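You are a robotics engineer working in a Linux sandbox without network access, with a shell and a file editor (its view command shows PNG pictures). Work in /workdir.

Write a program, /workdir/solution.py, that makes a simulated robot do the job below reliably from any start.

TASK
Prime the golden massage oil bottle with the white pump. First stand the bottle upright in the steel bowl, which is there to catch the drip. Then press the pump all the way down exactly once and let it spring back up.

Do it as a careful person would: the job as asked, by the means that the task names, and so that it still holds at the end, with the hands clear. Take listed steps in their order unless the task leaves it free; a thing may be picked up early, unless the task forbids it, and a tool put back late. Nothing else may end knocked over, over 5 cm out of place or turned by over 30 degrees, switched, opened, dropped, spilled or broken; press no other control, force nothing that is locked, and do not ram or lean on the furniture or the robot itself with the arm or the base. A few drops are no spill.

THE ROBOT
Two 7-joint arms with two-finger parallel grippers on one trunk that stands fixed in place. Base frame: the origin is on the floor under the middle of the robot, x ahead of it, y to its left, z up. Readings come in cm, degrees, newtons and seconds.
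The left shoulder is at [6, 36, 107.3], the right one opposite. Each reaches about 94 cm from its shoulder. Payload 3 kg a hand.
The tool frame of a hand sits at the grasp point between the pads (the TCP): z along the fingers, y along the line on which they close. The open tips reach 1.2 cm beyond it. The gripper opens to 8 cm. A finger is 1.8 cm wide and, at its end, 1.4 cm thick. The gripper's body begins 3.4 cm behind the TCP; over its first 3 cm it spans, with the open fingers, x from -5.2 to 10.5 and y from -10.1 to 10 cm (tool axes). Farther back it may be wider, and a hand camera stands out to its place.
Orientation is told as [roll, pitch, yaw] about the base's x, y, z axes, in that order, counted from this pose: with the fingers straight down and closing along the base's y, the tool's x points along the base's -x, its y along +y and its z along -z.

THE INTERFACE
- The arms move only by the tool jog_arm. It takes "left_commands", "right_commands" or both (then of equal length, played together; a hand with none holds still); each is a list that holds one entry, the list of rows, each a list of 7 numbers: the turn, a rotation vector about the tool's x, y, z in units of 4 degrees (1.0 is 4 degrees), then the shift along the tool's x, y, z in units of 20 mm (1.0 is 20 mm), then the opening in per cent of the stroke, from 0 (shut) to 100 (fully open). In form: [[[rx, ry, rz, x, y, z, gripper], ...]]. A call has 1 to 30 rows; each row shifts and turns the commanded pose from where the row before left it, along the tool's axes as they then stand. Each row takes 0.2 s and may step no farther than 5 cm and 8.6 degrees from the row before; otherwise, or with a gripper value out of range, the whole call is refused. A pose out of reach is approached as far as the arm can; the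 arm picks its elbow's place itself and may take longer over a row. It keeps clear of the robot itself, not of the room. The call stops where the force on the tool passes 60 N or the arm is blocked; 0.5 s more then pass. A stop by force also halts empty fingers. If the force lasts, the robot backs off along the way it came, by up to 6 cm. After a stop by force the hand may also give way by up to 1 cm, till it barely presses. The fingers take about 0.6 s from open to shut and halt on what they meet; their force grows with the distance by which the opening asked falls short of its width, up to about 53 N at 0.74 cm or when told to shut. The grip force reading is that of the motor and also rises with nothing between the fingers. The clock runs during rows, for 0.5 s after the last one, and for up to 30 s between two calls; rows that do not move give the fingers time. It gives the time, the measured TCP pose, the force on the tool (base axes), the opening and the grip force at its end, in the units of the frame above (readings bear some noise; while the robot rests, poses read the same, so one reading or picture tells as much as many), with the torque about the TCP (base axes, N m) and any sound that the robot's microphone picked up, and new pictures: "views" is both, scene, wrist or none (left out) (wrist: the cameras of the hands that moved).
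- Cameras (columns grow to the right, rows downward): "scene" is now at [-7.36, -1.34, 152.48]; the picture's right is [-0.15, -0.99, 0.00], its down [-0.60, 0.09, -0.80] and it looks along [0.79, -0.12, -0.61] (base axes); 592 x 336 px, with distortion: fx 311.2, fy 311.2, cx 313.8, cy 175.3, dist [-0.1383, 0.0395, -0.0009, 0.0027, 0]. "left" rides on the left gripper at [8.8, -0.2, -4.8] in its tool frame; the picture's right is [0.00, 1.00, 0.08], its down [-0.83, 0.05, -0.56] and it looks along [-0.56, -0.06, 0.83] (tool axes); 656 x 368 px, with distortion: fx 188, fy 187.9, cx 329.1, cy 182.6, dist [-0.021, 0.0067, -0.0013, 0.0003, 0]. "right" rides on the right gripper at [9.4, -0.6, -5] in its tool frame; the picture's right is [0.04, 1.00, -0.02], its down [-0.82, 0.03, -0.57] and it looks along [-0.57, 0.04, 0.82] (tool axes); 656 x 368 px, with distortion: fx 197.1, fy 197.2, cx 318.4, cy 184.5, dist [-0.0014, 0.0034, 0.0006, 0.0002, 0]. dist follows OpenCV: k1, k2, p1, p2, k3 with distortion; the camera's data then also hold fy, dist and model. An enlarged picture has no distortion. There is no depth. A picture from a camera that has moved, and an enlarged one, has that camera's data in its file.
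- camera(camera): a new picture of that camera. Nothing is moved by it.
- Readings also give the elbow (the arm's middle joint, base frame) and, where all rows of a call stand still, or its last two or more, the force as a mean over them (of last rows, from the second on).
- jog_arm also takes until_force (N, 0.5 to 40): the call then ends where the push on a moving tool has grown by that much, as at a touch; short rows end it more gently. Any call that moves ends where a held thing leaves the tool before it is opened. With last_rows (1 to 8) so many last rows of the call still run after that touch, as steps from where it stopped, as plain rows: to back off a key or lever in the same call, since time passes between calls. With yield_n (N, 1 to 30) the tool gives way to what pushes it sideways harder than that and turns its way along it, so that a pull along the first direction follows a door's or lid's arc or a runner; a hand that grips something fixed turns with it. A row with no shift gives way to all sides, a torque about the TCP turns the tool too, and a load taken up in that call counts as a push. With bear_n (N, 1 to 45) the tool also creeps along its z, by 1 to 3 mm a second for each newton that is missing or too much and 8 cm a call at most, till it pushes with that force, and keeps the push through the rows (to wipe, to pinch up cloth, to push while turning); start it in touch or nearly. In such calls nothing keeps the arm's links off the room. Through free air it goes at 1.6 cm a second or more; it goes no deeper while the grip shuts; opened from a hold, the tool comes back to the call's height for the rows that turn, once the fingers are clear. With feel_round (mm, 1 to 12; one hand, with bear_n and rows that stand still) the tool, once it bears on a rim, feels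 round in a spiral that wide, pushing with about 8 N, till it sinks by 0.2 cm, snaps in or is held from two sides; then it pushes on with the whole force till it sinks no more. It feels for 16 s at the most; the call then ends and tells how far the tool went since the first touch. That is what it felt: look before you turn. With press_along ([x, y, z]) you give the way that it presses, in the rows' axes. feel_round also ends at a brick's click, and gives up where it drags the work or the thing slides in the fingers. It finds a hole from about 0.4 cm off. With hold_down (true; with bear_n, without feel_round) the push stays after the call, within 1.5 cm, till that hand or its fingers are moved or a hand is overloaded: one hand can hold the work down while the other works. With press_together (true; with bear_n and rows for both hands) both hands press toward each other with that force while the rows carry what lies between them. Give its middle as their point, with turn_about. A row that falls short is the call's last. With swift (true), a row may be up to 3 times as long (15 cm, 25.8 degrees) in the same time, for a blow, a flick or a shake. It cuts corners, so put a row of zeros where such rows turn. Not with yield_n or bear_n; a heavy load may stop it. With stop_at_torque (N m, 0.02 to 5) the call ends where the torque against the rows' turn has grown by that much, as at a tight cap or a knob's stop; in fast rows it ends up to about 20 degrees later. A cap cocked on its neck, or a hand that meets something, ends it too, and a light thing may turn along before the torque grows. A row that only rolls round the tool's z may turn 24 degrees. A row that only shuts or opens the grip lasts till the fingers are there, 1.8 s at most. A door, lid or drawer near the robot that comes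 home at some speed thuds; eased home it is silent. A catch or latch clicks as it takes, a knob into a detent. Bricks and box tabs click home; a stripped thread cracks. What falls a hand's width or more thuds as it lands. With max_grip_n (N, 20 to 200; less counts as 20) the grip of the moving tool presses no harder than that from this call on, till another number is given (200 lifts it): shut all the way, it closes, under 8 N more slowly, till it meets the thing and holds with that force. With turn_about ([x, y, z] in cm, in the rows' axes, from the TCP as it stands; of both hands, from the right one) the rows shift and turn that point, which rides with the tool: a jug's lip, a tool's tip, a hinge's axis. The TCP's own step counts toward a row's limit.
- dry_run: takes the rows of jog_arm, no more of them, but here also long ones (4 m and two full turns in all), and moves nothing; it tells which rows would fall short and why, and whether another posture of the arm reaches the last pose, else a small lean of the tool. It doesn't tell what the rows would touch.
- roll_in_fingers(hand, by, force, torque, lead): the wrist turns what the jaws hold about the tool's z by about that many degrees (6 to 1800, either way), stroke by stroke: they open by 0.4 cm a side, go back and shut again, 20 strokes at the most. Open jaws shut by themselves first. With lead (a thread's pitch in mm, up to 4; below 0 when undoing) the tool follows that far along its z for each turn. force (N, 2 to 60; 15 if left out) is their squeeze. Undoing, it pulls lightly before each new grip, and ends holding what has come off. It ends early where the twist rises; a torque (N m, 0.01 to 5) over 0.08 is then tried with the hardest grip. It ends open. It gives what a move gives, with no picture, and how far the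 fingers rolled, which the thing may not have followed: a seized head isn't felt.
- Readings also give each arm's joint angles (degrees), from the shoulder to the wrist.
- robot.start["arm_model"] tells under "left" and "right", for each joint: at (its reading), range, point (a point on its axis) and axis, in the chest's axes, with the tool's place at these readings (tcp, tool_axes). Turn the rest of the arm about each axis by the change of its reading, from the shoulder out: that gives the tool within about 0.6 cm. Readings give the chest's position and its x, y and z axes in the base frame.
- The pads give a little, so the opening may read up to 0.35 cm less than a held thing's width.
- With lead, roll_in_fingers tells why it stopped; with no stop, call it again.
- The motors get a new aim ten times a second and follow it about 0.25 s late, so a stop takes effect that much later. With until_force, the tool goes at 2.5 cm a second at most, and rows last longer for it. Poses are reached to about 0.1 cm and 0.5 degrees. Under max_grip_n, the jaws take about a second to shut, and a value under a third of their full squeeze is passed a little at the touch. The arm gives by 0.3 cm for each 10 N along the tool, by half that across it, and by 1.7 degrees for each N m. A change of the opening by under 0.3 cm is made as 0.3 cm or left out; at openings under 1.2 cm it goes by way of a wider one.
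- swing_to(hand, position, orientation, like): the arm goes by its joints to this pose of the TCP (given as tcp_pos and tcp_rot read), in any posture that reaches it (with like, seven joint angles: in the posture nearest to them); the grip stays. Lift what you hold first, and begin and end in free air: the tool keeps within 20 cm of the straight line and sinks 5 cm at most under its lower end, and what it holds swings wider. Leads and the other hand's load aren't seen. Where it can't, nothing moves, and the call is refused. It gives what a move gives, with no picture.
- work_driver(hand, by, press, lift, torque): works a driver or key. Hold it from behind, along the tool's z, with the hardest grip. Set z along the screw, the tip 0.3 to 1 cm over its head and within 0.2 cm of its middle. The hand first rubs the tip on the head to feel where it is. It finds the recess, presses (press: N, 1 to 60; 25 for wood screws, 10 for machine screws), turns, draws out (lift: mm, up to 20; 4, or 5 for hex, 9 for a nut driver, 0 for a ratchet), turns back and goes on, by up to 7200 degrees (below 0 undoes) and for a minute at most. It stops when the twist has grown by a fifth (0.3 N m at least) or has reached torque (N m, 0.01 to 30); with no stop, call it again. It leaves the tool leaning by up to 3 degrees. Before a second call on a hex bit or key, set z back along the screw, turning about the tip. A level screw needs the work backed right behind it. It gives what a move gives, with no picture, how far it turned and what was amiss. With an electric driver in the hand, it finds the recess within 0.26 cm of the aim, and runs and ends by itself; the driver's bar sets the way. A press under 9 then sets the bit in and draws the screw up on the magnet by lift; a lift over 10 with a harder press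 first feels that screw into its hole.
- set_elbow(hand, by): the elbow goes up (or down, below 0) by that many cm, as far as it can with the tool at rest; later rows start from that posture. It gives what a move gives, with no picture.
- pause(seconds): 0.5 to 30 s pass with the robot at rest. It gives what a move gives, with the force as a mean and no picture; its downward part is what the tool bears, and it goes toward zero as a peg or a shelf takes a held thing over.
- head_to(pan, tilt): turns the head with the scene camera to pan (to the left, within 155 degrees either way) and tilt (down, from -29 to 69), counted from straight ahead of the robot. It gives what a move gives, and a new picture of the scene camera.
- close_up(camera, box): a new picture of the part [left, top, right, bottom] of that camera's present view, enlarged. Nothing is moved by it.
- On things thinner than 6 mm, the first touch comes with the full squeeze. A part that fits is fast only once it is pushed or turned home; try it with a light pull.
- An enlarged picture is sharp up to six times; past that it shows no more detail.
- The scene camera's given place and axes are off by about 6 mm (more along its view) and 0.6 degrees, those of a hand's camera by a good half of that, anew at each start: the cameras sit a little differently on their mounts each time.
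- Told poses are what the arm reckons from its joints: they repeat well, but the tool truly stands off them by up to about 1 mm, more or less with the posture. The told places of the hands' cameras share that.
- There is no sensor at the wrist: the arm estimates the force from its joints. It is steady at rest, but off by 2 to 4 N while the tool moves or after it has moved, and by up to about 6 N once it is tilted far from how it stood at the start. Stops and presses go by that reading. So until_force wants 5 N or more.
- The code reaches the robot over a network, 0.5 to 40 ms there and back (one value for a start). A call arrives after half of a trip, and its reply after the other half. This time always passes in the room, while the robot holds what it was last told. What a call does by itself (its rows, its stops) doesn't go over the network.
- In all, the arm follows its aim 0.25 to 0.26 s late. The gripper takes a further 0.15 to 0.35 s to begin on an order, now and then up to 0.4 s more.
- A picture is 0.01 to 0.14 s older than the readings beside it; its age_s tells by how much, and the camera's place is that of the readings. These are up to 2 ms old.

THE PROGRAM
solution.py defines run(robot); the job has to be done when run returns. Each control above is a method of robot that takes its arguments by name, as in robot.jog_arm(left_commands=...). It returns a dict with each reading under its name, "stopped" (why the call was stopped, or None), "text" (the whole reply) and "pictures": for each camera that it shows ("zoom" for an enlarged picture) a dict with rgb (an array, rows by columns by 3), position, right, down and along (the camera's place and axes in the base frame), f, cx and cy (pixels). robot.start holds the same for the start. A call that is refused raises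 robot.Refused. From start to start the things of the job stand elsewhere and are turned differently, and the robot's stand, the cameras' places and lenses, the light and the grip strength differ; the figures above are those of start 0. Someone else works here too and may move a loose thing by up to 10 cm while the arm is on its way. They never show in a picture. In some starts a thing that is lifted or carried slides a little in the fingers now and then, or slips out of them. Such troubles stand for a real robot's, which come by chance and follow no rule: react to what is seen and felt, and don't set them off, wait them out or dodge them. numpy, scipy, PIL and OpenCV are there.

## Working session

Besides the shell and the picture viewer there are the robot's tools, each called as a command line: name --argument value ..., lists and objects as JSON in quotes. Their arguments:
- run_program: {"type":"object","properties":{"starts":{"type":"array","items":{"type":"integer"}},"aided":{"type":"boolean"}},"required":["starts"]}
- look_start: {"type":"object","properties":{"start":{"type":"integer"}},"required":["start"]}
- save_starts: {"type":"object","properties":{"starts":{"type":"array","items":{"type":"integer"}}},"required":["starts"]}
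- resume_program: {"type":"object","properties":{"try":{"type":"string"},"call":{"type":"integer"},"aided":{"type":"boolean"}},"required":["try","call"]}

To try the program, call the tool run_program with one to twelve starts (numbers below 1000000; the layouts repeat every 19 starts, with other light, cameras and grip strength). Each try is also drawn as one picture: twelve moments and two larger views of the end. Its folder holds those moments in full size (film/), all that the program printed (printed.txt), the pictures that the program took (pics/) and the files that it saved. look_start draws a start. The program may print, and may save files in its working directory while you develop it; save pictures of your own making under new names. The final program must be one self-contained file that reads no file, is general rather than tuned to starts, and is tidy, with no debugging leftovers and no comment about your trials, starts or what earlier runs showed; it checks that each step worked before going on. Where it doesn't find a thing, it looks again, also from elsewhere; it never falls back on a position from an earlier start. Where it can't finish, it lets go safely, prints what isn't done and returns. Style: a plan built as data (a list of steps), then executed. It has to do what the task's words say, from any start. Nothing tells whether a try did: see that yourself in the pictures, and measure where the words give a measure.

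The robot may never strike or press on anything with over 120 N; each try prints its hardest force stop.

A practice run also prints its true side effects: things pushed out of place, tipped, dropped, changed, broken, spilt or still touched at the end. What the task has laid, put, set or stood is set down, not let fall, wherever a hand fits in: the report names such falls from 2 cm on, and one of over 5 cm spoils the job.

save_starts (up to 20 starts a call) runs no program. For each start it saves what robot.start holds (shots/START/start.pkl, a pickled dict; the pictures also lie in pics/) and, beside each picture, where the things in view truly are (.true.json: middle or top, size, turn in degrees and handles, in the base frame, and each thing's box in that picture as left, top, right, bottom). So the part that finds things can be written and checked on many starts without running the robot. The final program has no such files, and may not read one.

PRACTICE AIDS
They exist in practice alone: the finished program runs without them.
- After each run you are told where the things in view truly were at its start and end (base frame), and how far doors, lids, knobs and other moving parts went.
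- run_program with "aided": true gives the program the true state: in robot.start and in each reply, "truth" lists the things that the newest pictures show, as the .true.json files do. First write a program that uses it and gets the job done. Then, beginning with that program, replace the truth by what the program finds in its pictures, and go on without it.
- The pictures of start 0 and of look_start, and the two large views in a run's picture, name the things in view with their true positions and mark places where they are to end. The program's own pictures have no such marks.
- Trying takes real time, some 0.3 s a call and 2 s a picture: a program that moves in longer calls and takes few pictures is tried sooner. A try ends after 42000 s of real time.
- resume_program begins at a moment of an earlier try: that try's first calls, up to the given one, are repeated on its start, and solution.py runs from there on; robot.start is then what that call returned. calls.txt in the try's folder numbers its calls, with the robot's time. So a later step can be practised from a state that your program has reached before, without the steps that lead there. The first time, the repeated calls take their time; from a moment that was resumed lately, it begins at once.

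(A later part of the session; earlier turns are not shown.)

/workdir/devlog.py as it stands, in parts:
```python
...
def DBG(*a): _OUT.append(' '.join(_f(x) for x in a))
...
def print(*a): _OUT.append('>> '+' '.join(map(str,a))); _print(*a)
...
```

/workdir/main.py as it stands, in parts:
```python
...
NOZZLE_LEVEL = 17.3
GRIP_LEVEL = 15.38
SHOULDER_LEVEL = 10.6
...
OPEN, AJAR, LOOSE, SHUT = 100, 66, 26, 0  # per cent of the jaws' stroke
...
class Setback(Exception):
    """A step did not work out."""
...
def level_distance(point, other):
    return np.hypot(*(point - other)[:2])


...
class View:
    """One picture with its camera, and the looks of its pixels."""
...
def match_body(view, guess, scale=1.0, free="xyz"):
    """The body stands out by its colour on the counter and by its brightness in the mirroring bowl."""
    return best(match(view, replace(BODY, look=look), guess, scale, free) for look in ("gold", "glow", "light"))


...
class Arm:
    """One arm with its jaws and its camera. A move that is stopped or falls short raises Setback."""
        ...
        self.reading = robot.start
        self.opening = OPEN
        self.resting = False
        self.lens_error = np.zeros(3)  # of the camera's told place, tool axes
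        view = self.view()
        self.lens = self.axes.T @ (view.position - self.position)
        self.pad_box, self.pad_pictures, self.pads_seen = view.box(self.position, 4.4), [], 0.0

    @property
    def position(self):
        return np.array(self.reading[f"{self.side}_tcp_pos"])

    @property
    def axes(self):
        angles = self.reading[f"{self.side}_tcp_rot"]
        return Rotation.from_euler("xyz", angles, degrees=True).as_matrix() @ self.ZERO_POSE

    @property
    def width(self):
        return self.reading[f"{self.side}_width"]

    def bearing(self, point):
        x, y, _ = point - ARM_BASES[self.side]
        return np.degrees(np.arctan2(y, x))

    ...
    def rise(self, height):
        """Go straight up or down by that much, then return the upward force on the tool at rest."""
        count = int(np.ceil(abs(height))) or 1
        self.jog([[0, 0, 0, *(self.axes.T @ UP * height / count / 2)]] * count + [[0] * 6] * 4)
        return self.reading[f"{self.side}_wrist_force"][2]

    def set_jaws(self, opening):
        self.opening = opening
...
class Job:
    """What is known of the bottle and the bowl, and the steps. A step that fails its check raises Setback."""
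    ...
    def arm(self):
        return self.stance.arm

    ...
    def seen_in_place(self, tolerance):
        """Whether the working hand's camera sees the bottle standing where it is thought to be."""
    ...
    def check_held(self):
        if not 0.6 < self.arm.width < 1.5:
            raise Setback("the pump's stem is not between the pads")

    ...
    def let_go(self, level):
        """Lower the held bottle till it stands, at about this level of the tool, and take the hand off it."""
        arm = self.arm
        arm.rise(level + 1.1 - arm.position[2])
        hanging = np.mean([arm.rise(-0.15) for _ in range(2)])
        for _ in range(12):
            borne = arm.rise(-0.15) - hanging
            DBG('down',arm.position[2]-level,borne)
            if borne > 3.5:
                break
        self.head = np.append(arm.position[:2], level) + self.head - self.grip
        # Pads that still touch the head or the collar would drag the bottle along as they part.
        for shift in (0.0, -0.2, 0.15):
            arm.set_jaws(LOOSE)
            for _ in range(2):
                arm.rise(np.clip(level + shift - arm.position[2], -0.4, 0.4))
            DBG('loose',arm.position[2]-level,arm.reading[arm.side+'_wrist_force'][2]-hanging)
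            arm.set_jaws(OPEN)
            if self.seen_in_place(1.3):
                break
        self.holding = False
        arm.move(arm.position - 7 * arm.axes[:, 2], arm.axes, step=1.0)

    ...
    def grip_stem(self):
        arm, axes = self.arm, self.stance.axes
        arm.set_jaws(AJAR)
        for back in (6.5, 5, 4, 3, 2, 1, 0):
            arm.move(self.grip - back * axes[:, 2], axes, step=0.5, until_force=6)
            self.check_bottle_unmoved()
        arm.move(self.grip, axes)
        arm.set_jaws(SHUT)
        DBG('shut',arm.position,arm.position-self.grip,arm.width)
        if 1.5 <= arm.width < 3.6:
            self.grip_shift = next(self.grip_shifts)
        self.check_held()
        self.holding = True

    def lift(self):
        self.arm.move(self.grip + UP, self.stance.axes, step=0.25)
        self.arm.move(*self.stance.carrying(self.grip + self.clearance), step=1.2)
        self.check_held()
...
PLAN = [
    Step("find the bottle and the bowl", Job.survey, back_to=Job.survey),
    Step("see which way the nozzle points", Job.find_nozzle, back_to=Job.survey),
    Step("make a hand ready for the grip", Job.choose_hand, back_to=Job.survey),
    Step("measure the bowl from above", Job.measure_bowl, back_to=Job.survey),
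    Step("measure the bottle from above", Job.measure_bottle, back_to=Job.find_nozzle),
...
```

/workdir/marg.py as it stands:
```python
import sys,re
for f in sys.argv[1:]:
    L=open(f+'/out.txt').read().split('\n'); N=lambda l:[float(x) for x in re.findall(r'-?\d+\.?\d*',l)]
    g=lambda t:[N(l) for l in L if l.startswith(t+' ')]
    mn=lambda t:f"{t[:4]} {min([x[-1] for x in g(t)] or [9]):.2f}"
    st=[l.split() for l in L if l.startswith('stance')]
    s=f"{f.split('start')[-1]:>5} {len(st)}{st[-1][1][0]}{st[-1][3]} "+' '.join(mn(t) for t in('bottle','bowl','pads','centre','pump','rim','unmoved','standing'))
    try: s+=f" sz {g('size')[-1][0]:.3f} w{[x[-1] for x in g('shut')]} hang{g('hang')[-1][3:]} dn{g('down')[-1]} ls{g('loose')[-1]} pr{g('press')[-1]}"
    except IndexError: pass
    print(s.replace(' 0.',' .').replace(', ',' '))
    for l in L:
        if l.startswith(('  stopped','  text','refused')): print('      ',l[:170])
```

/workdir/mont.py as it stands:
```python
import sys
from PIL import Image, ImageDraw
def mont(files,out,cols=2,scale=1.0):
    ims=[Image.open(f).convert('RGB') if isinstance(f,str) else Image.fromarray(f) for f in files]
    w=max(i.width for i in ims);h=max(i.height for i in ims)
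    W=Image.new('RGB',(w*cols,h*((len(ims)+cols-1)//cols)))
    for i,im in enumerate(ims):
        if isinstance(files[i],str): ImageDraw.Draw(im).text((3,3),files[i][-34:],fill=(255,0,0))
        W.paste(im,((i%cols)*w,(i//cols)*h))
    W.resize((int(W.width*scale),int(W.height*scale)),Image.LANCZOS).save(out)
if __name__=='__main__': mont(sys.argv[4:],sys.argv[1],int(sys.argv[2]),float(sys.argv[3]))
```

resume_program --try "023_start470003" --call 51 --aided true

```text
start 470003: the program ran to its end; ended at 100 s after 37 calls; force stops 0; side effects: oil is still touched; picture: runs/025_start470003/film.png
truly, at the start (base frame, cm): massage oil bottle middle [71.1, 3.8, 97.7], turned 70.0 degrees; rinsing bowl middle [79.5, -12.3, 94.4], turned 69.0 degrees; massage oil pump middle [71.7, 3.6, 107.7], slid to -0.0 (shut 0.0, open 1.3)
truly, at the end (base frame, cm): massage oil bottle middle [79.4, -12.3, 98.2], turned 73.0 degrees; rinsing bowl middle [79.5, -12.3, 94.4], turned 69.0 degrees; massage oil pump middle [80.1, -12.5, 108.2], slid to -0.0 (shut 0.0, open 1.3); paraffin bath power switch middle [89.5, -9.0, 95.1], turned to -7.0 degrees (shut -7.0, open 7.0); paraffin bath lid middle [102.1, -3.6, 104.5], turned to -0.0 degrees (shut 0.0, open 92.0); paraffin bath middle [100.7, -3.7, 97.4], turned -88.0 degrees; massage stone middle [73.0, -32.9, 92.2], turned 105.0 degrees; massage stone middle [74.6, -40.8, 92.4], turned 105.0 degrees; stone heater dial middle [84.5, -43.7, 94.9], turned to 0.0 degrees (shut 0.0, open 140.0); oil bowl middle [90.8, 18.9, 92.7], turned 66.0 degrees; stone tray middle [75.1, -44.6, 91.6], turned 99.0 degrees; measuring jug middle [75.6, 23.5, 98.1], turned -38.0 degrees; massage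 stone middle [75.8, -48.3, 92.3], turned 114.0 degrees; stone heater middle [99.1, -46.7, 97.3], turned -88.0 degrees
truly, parts that move: massage oil pump slides from 0 (shut) to 13 (open) mm: -0 at the start, -0 to -0 on the way, -0 at the end; paraffin bath power switch turns from -7 (shut) to 7 (open) degrees: -7 at the start, -7 to -7 on the way, -7 at the end; paraffin bath lid turns from 0 (shut) to 92 (open) degrees: -0 at the start, -0 to -0 on the way, -0 at the end; stone heater dial turns from 0 (shut) to 140 (open) degrees: 0 at the start, 0 to 0 on the way, 0 at the end
```

```bash
cd /workdir && cp final_v1.py solution.py; cat runs/025_start470003/out.txt | tr '\n' ';'
```

```text
  truth@1 ([79.3, -12.4, 99.4], 2, -18.0, [79.5, -12.1, 110.5], 0.0, [79.5, -12.3, 94.4]);start [79.44 -12.15 1.50] [0.10 -0.40 -4.80] 0.970;axes [0.41 0.02 -0.91];  truth@8 ([79.4, -12.4, 98.7], 2, -18.0, [79.5, -12.1, 109.8], 0.0, [79.5, -12.3, 94.4]);hang [79.39 -12.15 0.79] [-1.40 1.000 -5.10] 0.940;  truth@14 ([79.4, -12.3, 98.2], 0, -17.0, [79.4, -12.3, 109.3], 0.0, [79.5, -12.3, 94.4]);loose [79.41 -12.15 0.35] [-0.30 0.10 -0.10] 2.03;level 106.63;-0.15 0.07 0.80;-0.15 -0.02 2.90;-0.15 -0.02 4.40;-0.15 -0.02 7.50;-0.15 -0.02 9.00;0.15 -0.02 7.60;0.15 -0.02 4.60;0.15 -0.02 3.20;0.15 0.08 0.40;0.15 0.19 0.40;0.15 0.37 -1.30;0.15 0.39 -3.40;0.15 0.48 -5.80;0.15 0.64 -6.40;-0.15 0.51 -5.60;-0.15 0.41 -2.80;-0.15 0.38 -0.90;-0.15 0.19 -0.40;-0.15 0.12 0.20;-0.15 0.00 2.90;-0.15 0.00 4.40;-0.15 0.00 7.40;end [79.46 -12.14 0.00] [0.00 0.40 7.40] 2.03;
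```

```bash
cd /workdir && python - <<'E'
s=open('main.py').read()
old=s[s.index("        hanging = np.mean([arm.rise(-0.15)"):s.index("            arm.set_jaws(OPEN)\n            if self.seen_in_place(1.3)")]
new='''        hanging = np.mean([arm.rise(-0.15) for _ in range(2)])
        arm.sink(1.8, till=hanging + 3.5)
        DBG('down',arm.position[2]-level,arm.support-hanging)
        self.head = np.append(arm.position[:2], level) + self.head - self.grip
        # Pads that touch the head or the collar would drag the bottle along as they part,
        # so they feel for the collar first and go a little above it.
        for _ in range(3):
            arm.set_jaws(LOOSE)
            arm.sink(1.2, till=arm.support + 5)
            collar = arm.position[2]
            for _ in range(12):
                if arm.position[2] < collar + 0.1:
                    arm.rise(0.1)
            DBG('loose',collar-level,arm.position[2]-collar,arm.support-hanging)
'''
s=s.replace(old,new)
s=s.replace('''        return self.reading[f"{self.side}_wrist_force"][2]

    def set_jaws''','''        return self.support

    def sink(self, depth, till):
        """Go down in short steps, by that depth at most, till the upward force on the tool is that large."""
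        for _ in range(round(depth / 0.15)):
            if self.rise(-0.15) > till:
                return

    def set_jaws''')
s=s.replace('''    def bearing(self, point):''','''    @property
    def support(self):
        """The upward force on the tool."""
        return self.reading[f"{self.side}_wrist_force"][2]

    def bearing(self, point):''')
open('main.py','w').write(s)
open('inj2.py','w').write('''
_init=Job.__init__
def _init2(s,robot):
    global GRIP_LEVEL
    _init(s,robot); d=[-.35,.3,-.2,.2][int(robot.start['left_tcp_pos'][0]*100)%4]; GRIP_LEVEL=15.38+d; print('INJ level',d)
Job.__init__=_init2
PLAN[9:12]=[]
''')
E
cat main.py devlog.py inj2.py > solution.py; python -c "import solution"
```

```text
(no output)
```

run_program --starts '[470003,470002,117,115,2003,2004]' --aided true

```text
start 470003: the program ran to its end; ended at 112 s after 101 calls; force stops 0; side effects: none; picture: runs/026_start470003/film.png
truly, at the start (base frame, cm): massage oil bottle middle [71.1, 3.8, 97.7], turned 70.0 degrees; rinsing bowl middle [79.5, -12.3, 94.4], turned 69.0 degrees; massage oil pump middle [71.7, 3.6, 107.7], slid to -0.0 (shut 0.0, open 1.3)
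truly, at the end (base frame, cm): massage oil bottle middle [79.5, -12.1, 98.2], turned 70.0 degrees; rinsing bowl middle [79.5, -12.3, 94.4], turned 69.0 degrees; massage oil pump middle [80.1, -12.4, 108.2], slid to -0.0 (shut 0.0, open 1.3); massage stone middle [74.6, -40.8, 92.4], turned 105.0 degrees; massage stone middle [73.0, -32.9, 92.2], turned 105.0 degrees; measuring jug middle [75.6, 23.5, 98.1], turned -38.0 degrees; massage stone middle [75.8, -48.3, 92.3], turned 114.0 degrees; stone tray middle [75.1, -44.6, 91.6], turned 99.0 degrees; massage stone middle [77.0, -56.2, 92.3], turned 97.0 degrees
truly, parts that move: massage oil pump slides from 0 (shut) to 13 (open) mm: -0 at the start, -0 to 0.9 on the way, -0 at the end; paraffin bath power switch turns from -7 (shut) to 7 (open) degrees: -7 at the start, -7 to -7 on the way, -7 at the end; paraffin bath lid turns from 0 (shut) to 92 (open) degrees: -0 at the start, -0 to -0 on the way, -0 at the end; stone heater dial turns from 0 (shut) to 140 (open) degrees: 0 at the start, 0 to 0 on the way, 0 at the end
INJ level 0.3
Could not measure the bottle from above: the white pump is not seen on top of the bottle.
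Done: the bottle stands in the bowl, and its pump was pressed once and is up again.

start 470002: the program ran to its end; ended at 95 s after 79 calls; force stops 0; side effects: none; picture: runs/026_start470002/film.png
truly, at the start (base frame, cm): massage oil bottle middle [71.3, -5.3, 97.2], turned -171.0 degrees; rinsing bowl middle [63.9, -21.5, 93.9], turned -28.0 degrees; massage oil pump middle [71.2, -4.6, 107.2], slid to -0.0 (shut 0.0, open 1.3); measuring jug middle [66.2, 12.9, 97.6], turned -74.0 degrees
truly, at the end (base frame, cm): massage oil bottle middle [63.6, -21.5, 97.7], turned 153.0 degrees; rinsing bowl middle [63.9, -21.5, 93.9], turned -28.0 degrees; massage oil pump middle [63.9, -20.9, 107.7], slid to -0.0 (shut 0.0, open 1.3); massage stone middle [62.5, -47.8, 91.8], turned 84.0 degrees; massage stone middle [64.3, -40.0, 91.7], turned 81.0 degrees; massage stone middle [60.7, -55.2, 91.8], turned 91.0 degrees; stone tray middle [61.6, -51.5, 91.1], turned 76.0 degrees; stone heater dial middle [73.3, -53.3, 94.4], turned to 0.0 degrees (shut 0.0, open 140.0); massage stone middle [58.7, -63.0, 91.8], turned 74.0 degrees; measuring jug middle [66.2, 12.9, 97.6], turned -74.0 degrees
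truly, parts that move: massage oil pump slides from 0 (shut) to 13 (open) mm: -0 at the start, -0 to -0 on the way, -0 at the end; stone heater dial turns from 0 (shut) to 140 (open) degrees: 0 at the start, 0 to 0 on the way, 0 at the end; paraffin bath power switch turns from -7 (shut) to 7 (open) degrees: -7 at the start, -7 to -7 on the way, -7 at the end; paraffin bath lid turns from 0 (shut) to 92 (open) degrees: -0 at the start, -0 to -0 on the way, -0 at the end
INJ level 0.3
Done: the bottle stands in the bowl, and its pump was pressed once and is up again.

start 117: the program ran to its end; ended at 104 s after 80 calls; force stops 0; side effects: none; picture: runs/026_start117/film.png
truly, at the start (base frame, cm): massage oil bottle middle [81.5, 3.1, 97.0], turned 56.0 degrees; rinsing bowl middle [79.3, -11.9, 93.7], turned 108.0 degrees; massage oil pump middle [82.1, 2.7, 107.0], slid to -0.0 (shut 0.0, open 1.3)
truly, at the end (base frame, cm): massage oil bottle middle [80.2, -12.1, 97.5], turned 58.0 degrees; rinsing bowl middle [79.3, -11.9, 93.7], turned 108.0 degrees; massage oil pump middle [80.7, -12.4, 107.5], slid to -0.0 (shut 0.0, open 1.3); massage stone middle [74.2, -40.7, 91.6], turned 102.0 degrees; massage stone middle [74.9, -48.2, 91.5], turned 109.0 degrees; massage stone middle [73.6, -32.6, 91.4], turned 99.0 degrees; stone tray middle [74.6, -44.5, 90.8], turned 94.0 degrees; measuring jug middle [74.6, 17.3, 97.4], turned -31.0 degrees; massage stone middle [75.4, -56.3, 91.5], turned 92.0 degrees
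truly, parts that move: massage oil pump slides from 0 (shut) to 13 (open) mm: -0 at the start, -0 to 0.1 on the way, -0 at the end; paraffin bath lid turns from 0 (shut) to 92 (open) degrees: -0 at the start, -0 to -0 on the way, -0 at the end; paraffin bath power switch turns from -7 (shut) to 7 (open) degrees: -7 at the start, -7 to -7 on the way, -7 at the end; stone heater dial turns from 0 (shut) to 140 (open) degrees: 0 at the start, 0 to 0 on the way, 0 at the end
INJ level -0.2
Done: the bottle stands in the bowl, and its pump was pressed once and is up again.

start 115: the program ran to its end; ended at 101 s after 80 calls; force stops 0; side effects: none; picture: runs/026_start115/film.png
truly, at the start (base frame, cm): massage oil bottle middle [76.4, 2.1, 97.4], turned -76.0 degrees; rinsing bowl middle [62.8, -11.8, 94.0], turned -75.0 degrees; massage oil pump middle [75.7, 1.9, 107.4], slid to -0.0 (shut 0.0, open 1.3); measuring jug middle [62.4, 19.4, 97.8], turned -38.0 degrees
truly, at the end (base frame, cm): massage oil bottle middle [63.3, -11.6, 97.9], turned -76.0 degrees; rinsing bowl middle [62.8, -11.8, 94.0], turned -75.0 degrees; massage oil pump middle [62.7, -11.7, 107.9], slid to -0.0 (shut 0.0, open 1.3); measuring jug middle [62.4, 19.4, 97.8], turned -38.0 degrees; massage stone middle [65.9, -34.4, 91.8], turned 109.0 degrees; massage stone middle [68.0, -42.2, 92.0], turned 112.0 degrees; massage stone middle [69.9, -49.5, 91.9], turned 119.0 degrees; stone tray middle [68.9, -45.8, 91.2], turned 104.0 degrees; stone heater dial middle [79.0, -42.9, 94.5], turned to 0.0 degrees (shut 0.0, open 140.0); massage stone middle [71.7, -57.3, 92.0], turned 102.0 degrees
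truly, parts that move: massage oil pump slides from 0 (shut) to 13 (open) mm: -0 at the start, -0 to 0.1 on the way, -0 at the end; stone heater dial turns from 0 (shut) to 140 (open) degrees: 0 at the start, 0 to 0 on the way, 0 at the end; paraffin bath lid turns from 0 (shut) to 92 (open) degrees: -0 at the start, -0 to -0 on the way, -0 at the end; paraffin bath power switch turns from -7 (shut) to 7 (open) degrees: -7 at the start, -7 to -7 on the way, -7 at the end
INJ level -0.35
Done: the bottle stands in the bowl, and its pump was pressed once and is up again.

start 2003: the program ran to its end; ended at 97 s after 81 calls; force stops 0; side effects: none; picture: runs/026_start2003/film.png
truly, at the start (base frame, cm): massage oil bottle middle [76.2, -1.3, 97.6], turned 160.0 degrees; rinsing bowl middle [68.5, -16.3, 94.3], turned -115.0 degrees; massage oil pump middle [76.4, -0.7, 107.6], slid to -0.0 (shut 0.0, open 1.3); measuring jug middle [74.9, 16.5, 98.0], turned -91.0 degrees
truly, at the end (base frame, cm): massage oil bottle middle [68.6, -16.3, 98.1], turned 142.0 degrees; rinsing bowl middle [68.5, -16.3, 94.3], turned -115.0 degrees; massage oil pump middle [69.0, -15.8, 108.1], slid to -0.0 (shut 0.0, open 1.3); massage stone middle [65.6, -43.3, 92.3], turned 87.0 degrees; massage stone middle [64.4, -50.8, 92.2], turned 96.0 degrees; stone tray middle [64.9, -47.0, 91.5], turned 81.0 degrees; massage stone middle [66.6, -35.3, 92.0], turned 86.0 degrees; massage stone middle [63.1, -58.7, 92.2], turned 79.0 degrees; stone heater dial middle [74.1, -51.2, 94.8], turned to 0.0 degrees (shut 0.0, open 140.0); measuring jug middle [74.9, 16.5, 98.0], turned -91.0 degrees
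truly, parts that move: massage oil pump slides from 0 (shut) to 13 (open) mm: -0 at the start, -0 to -0 on the way, -0 at the end; stone heater dial turns from 0 (shut) to 140 (open) degrees: 0 at the start, 0 to 0 on the way, 0 at the end; paraffin bath lid turns from 0 (shut) to 92 (open) degrees: -0 at the start, -0 to -0 on the way, -0 at the end; paraffin bath power switch turns from -7 (shut) to 7 (open) degrees: -7 at the start, -7 to -7 on the way, -7 at the end
INJ level 0.3
Done: the bottle stands in the bowl, and its pump was pressed once and is up again.

start 2004: the program ran to its end; ended at 201 s after 184 calls; force stops 0; side effects: none; picture: runs/026_start2004/film.png
truly, at the start (base frame, cm): massage oil bottle middle [66.0, 11.6, 97.9], turned -15.0 degrees; rinsing bowl middle [80.5, 0.0, 94.6], turned 107.0 degrees; massage oil pump middle [65.8, 11.0, 107.9], slid to -0.0 (shut 0.0, open 1.3); massage stone middle [74.2, -20.8, 92.3], turned 99.0 degrees; massage stone middle [74.9, -28.8, 92.5], turned 102.0 degrees; stone tray middle [75.2, -32.7, 91.8], turned 94.0 degrees; massage stone middle [75.5, -36.4, 92.5], turned 109.0 degrees
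truly, at the end (base frame, cm): massage oil bottle middle [80.0, 0.1, 98.4], turned 6.0 degrees; rinsing bowl middle [80.5, 0.0, 94.6], turned 107.0 degrees; massage oil pump middle [80.1, -0.6, 108.4], slid to -0.0 (shut 0.0, open 1.3); measuring jug middle [77.2, 30.4, 98.3], turned -19.0 degrees; massage stone middle [75.5, -36.4, 92.5], turned 109.0 degrees; massage stone middle [76.0, -44.4, 92.5], turned 92.0 degrees; massage stone middle [74.9, -28.8, 92.5], turned 102.0 degrees; stone tray middle [75.2, -32.7, 91.8], turned 94.0 degrees
truly, parts that move: massage oil pump slides from 0 (shut) to 13 (open) mm: -0 at the start, -0 to -0 on the way, -0 at the end; paraffin bath power switch turns from -7 (shut) to 7 (open) degrees: -7 at the start, -7 to -7 on the way, -7 at the end; paraffin bath lid turns from 0 (shut) to 92 (open) degrees: -0 at the start, -0 to -0 on the way, -0 at the end; stone heater dial turns from 0 (shut) to 140 (open) degrees: 0 at the start, 0 to 0 on the way, 0 at the end
INJ level -0.35
Could not grip the stem of the pump: the pump's stem is not between the pads.
Could not grip the stem of the pump: the bottle has been moved.
Could not grip the stem of the pump: the pump's stem is not between the pads.
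Done: the bottle stands in the bowl, and its pump was pressed once and is up again.
```

```bash
cd /workdir && cp final_v1.py solution.py; for f in runs/026_*; do echo $f; grep -E '^(shut|down|loose|  stopped)' $f/out.txt | cut -c1-90; done
```

```text
runs/026_start115
shut [76.28 2.10 105.73] [-0.01 0.06 0.17] 0.89
down 0.15 4.95
loose 0.13 0.12 4.55
runs/026_start117
shut [81.42 3.03 105.33] [-0.06 0.01 0.04] 0.87
down 0.55 4.95
loose -0.03 0.11 5.25
runs/026_start2003
shut [76.17 -1.28 106.27] [-0.01 0.02 -0.08] 0.990
down -0.07 6.00
loose -0.38 0.14 6.60
runs/026_start2004
shut [66.00 11.65 106.01] [0.05 0.04 -0.02] 2.74
shut [71.30 15.76 105.72] [-0.03 0.06 -0.05] 2.84
shut [71.41 15.58 106.34] [0.01 0.02 -0.01] 0.86
down 0.25 5.25
loose -0.06 0.10 5.65
runs/026_start470002
shut [71.25 -5.35 106.06] [-0.05 -0.01 0.04] 0.990
down -0.11 5.05
loose -0.44 0.12 4.85
runs/026_start470003
shut [79.12 1.34 106.40] [0.12 -0.11 -0.10] 0.970
down -0.20 3.80
loose -0.39 0.11 4.40
```

```bash
cd /workdir && for s in 117 115; do sed -n '/^shut/,/^standing/p' runs/026_start$s/out.txt | grep -vE '^(##|centre|pump)' | cut -c1-100; done
```

```text
shut [81.42 3.03 105.33] [-0.06 0.01 0.04] 0.87
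  truth@48 ([78.5, -11.6, 106.7], 0, -37.0, [78.6, -11.6, 117.7], 0.0, [79.3, -11.9, 93.7])
rim [79.18 -11.86 90.11] 0.999 0.62
hang [0.00 0.00 0.27] [7.14 -4.95] 0.52 0.87
  truth@51 ([79.6, -12.2, 100.0], 8, -37.0, [78.3, -11.3, 110.9], 0.0, [79.3, -11.9, 93.7])
rim [79.25 -11.93 90.11] 1.004 0.53
down 0.55 4.95
loose -0.03 0.11 5.25
  truth@70 ([80.2, -12.1, 97.5], 0, -32.0, [80.2, -12.1, 108.5], 0.0, [79.3, -11.9, 93.7])
unmoved [-0.01 0.01 15.22] [0.88 -0.19 0.00] 0.933
rim [79.24 -11.95 90.11] 1.001 0.80
standing [0.90 -0.13 0.47] [-0.07 0.04 0.00] 0.54
shut [76.28 2.10 105.73] [-0.01 0.06 0.17] 0.89
  truth@50 ([63.3, -11.7, 107.0], 0, -166.0, [63.3, -11.6, 118.1], 0.0, [62.8, -11.8, 94.0])
rim [62.62 -11.80 90.53] 0.999 0.61
hang [0.00 0.00 0.19] [-2.63 -0.73] 0.32 0.89
  truth@53 ([63.1, -11.6, 100.2], 0, -166.0, [63.2, -11.6, 111.2], 0.0, [62.8, -11.8, 94.0])
rim [62.66 -11.79 90.53] 1.002 0.68
down 0.15 4.95
loose 0.13 0.12 4.55
  truth@70 ([63.3, -11.6, 97.9], 0, -166.0, [63.3, -11.6, 108.9], 0.0, [62.8, -11.8, 94.0])
unmoved [-0.03 0.00 15.28] [0.62 0.22 0.00] 0.47
rim [62.63 -11.79 90.53] 0.999 0.73
standing [0.57 0.18 0.45] [0.05 0.01 0.00] 0.59
```

```bash
cd /workdir && grep -E '^(  truth|unmoved|pump|stance)' runs/026_start117/out.txt | head -n 14 | cut -c1-100; python - <<'E'
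import pickle
from mont import mont
I=[]
for s in (117,115):
    L=pickle.load(open(f'runs/026_start{s}/log.pkl','rb'))
    k=[i for i,e in enumerate(L) if e['r'] and min(e['r']['left_width'],e['r']['right_width'])<1.5][0]
    for e in L[k-1:k+2]: print(e['tag'],e['r'][e['cam']+'_tcp_pos'],e['r'][e['cam']+'_tcp_rot'],e['T']['massage oil bottle']['centre']); I.append(e['pic']['rgb'])
mont(I,'pics/m_hang.png',3,0.66)
E
```

```text
  truth@1 ([81.5, 3.1, 97.0], 0, -34.0, [81.5, 3.1, 108.0], 0.0, [79.3, -11.9, 93.7])
stance right 27.33 40 None [2.00 36.00 36.90 68.60 -29.40 42.70 -166.80]
pump [81.48 3.09 108.02] 0.917
stance left -28.55 46 325.00 [-18.10 32.10 52.50 84.60 -43.30 32.00 -155.90]
pump [81.45 3.04 107.89] 0.925
pump [81.48 3.02 108.01] 0.925
unmoved [-4.07 2.26 19.73] [-0.00 0.02 0.00] 0.933
unmoved [-3.19 1.73 18.63] [0.01 0.00 0.00] 0.942
unmoved [-2.48 1.41 17.94] [0.05 0.12 0.00] 0.908
unmoved [-1.94 0.995 17.26] [0.05 0.03 0.00] 0.942
unmoved [-1.25 0.66 16.53] [-0.00 0.04 0.00] 0.81
unmoved [-0.64 0.35 15.92] [0.02 0.05 0.00] 0.60
unmoved [0.01 -0.02 15.19] [0.04 0.03 0.00] 0.44
  truth@48 ([78.5, -11.6, 106.7], 0, -37.0, [78.6, -11.6, 117.7], 0.0, [79.3, -11.9, 93.7])
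42 [81.49, 3.0, 105.3] [-0.5, 45.9, 151.3] [81.5, 3.1, 97.0]
48 [79.15, -12.06, 115.05] [0.3, 46.0, 147.3] [78.5, -11.6, 106.7]
51 [79.19, -11.96, 108.36] [0.5, 54.8, 147.3] [79.6, -12.2, 100.0]
44 [76.26, 2.03, 105.54] [0.0, 22.1, -161.5] [76.4, 2.1, 97.4]
50 [62.74, -11.85, 115.36] [0.5, 22.0, -156.4] [63.3, -11.7, 107.0]
53 [62.58, -11.84, 108.5] [0.1, 21.7, -156.7] [63.1, -11.6, 100.2]
```

View /workdir/pics/m_hang.png

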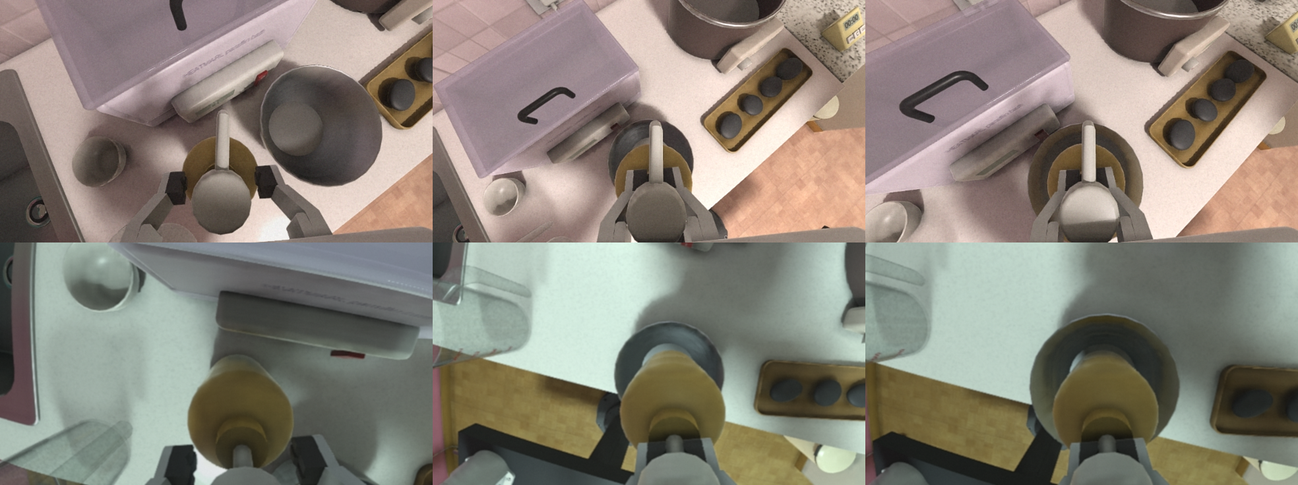

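```bash
cd /workdir && cat > t13.py <<'E'
import pickle,numpy as np,glob,re
import main as M
N=lambda l:[float(x) for x in re.findall(r'-?\d+\.?\d*',l)]
R=[]
for f in sorted(glob.glob('runs/01[348]_*/')+glob.glob('runs/02[016]_*/')):
    T=open(f+'out.txt').read().split('\n')
    L=pickle.load(open(f+'log.pkl','rb'))
    E=[e for e in L if e['r'] and e['cam']!='scene' and .6<e['r'][e['cam']+'_width']<1.5]
    if not E: continue
    e=E[0]; side=e['cam']
    err=np.array(N([l for l in T if l.startswith('pads '+side)][-1])[:3])
    ax=M.Rotation.from_euler('xyz',e['r'][side+'_tcp_rot'],degrees=True).as_matrix()@M.Arm.ZERO_POSE
    foot=np.array(e['r'][side+'_tcp_pos'])-15.38*M.UP
    m=M.match_body(M.View(e['pic'],ax@err),foot,1,'xy'); R.append((M.level_distance(m.place,foot),m.share,f[5:8]+':'+f[14:-1]))
R.sort(); print(len(R),min(r[1] for r in R)); print(' | '.join(f'{a:.2f} {b:.2f} {c}' for a,b,c in R[-16:]))
E
python t13.py
```

```text
53 0.35833333333333334
0.22 0.48 018:111 | 0.22 0.42 020:2005 | 0.23 0.47 020:2001 | 0.23 0.53 018:106 | 0.24 0.44 020:2009 | 0.24 0.57 020:2007 | 0.27 0.53 021:2013 | 0.28 0.56 026:2004 | 0.28 0.60 018:115 | 0.34 0.39 014:100 | 0.57 0.62 020:2011 | 0.58 0.36 018:114 | 0.68 0.47 026:117 | 0.70 0.51 026:115 | 0.79 0.39 020:2002 | 0.97 0.36 021:2015
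```

```bash
cd /workdir && python - <<'E'
s=open('main.py').read()
s=s.replace("GRIP_LEVEL = 15.38","GRIP_LEVEL = 15.47")
s=s.replace('''        self.check_held()
        self.holding = True
''','''        self.check_held()
        self.holding = True
        if not self.seen_in_place(0.5):
            self.grip_shift += 0.2  # pads that are a little too low catch the collar
            raise Setback("the jaws have pushed the bottle aside")
''')
open('main.py','w').write(s)
s=open('marg.py').read()
s=s.replace('''    print(s.replace(''','''    s+=' aft'+str([(round((N(L[i+1])[3]**2+N(L[i+1])[4]**2)**.5,2),N(L[i+1])[-1]) for L in [[l for l in L if not l.startswith(' ')]] for i,l in enumerate(L) if l.startswith('shut') and L[i+1].startswith('unmoved')])
    s=re.sub(r'(cent|pump|stan|bowl|sz) [0-9.]+ ','',s)
    print(s.replace(''')
open('marg.py','w').write(s)
E
cat main.py devlog.py > solution.py; python -c "import solution"
```

```text
(no output)
```

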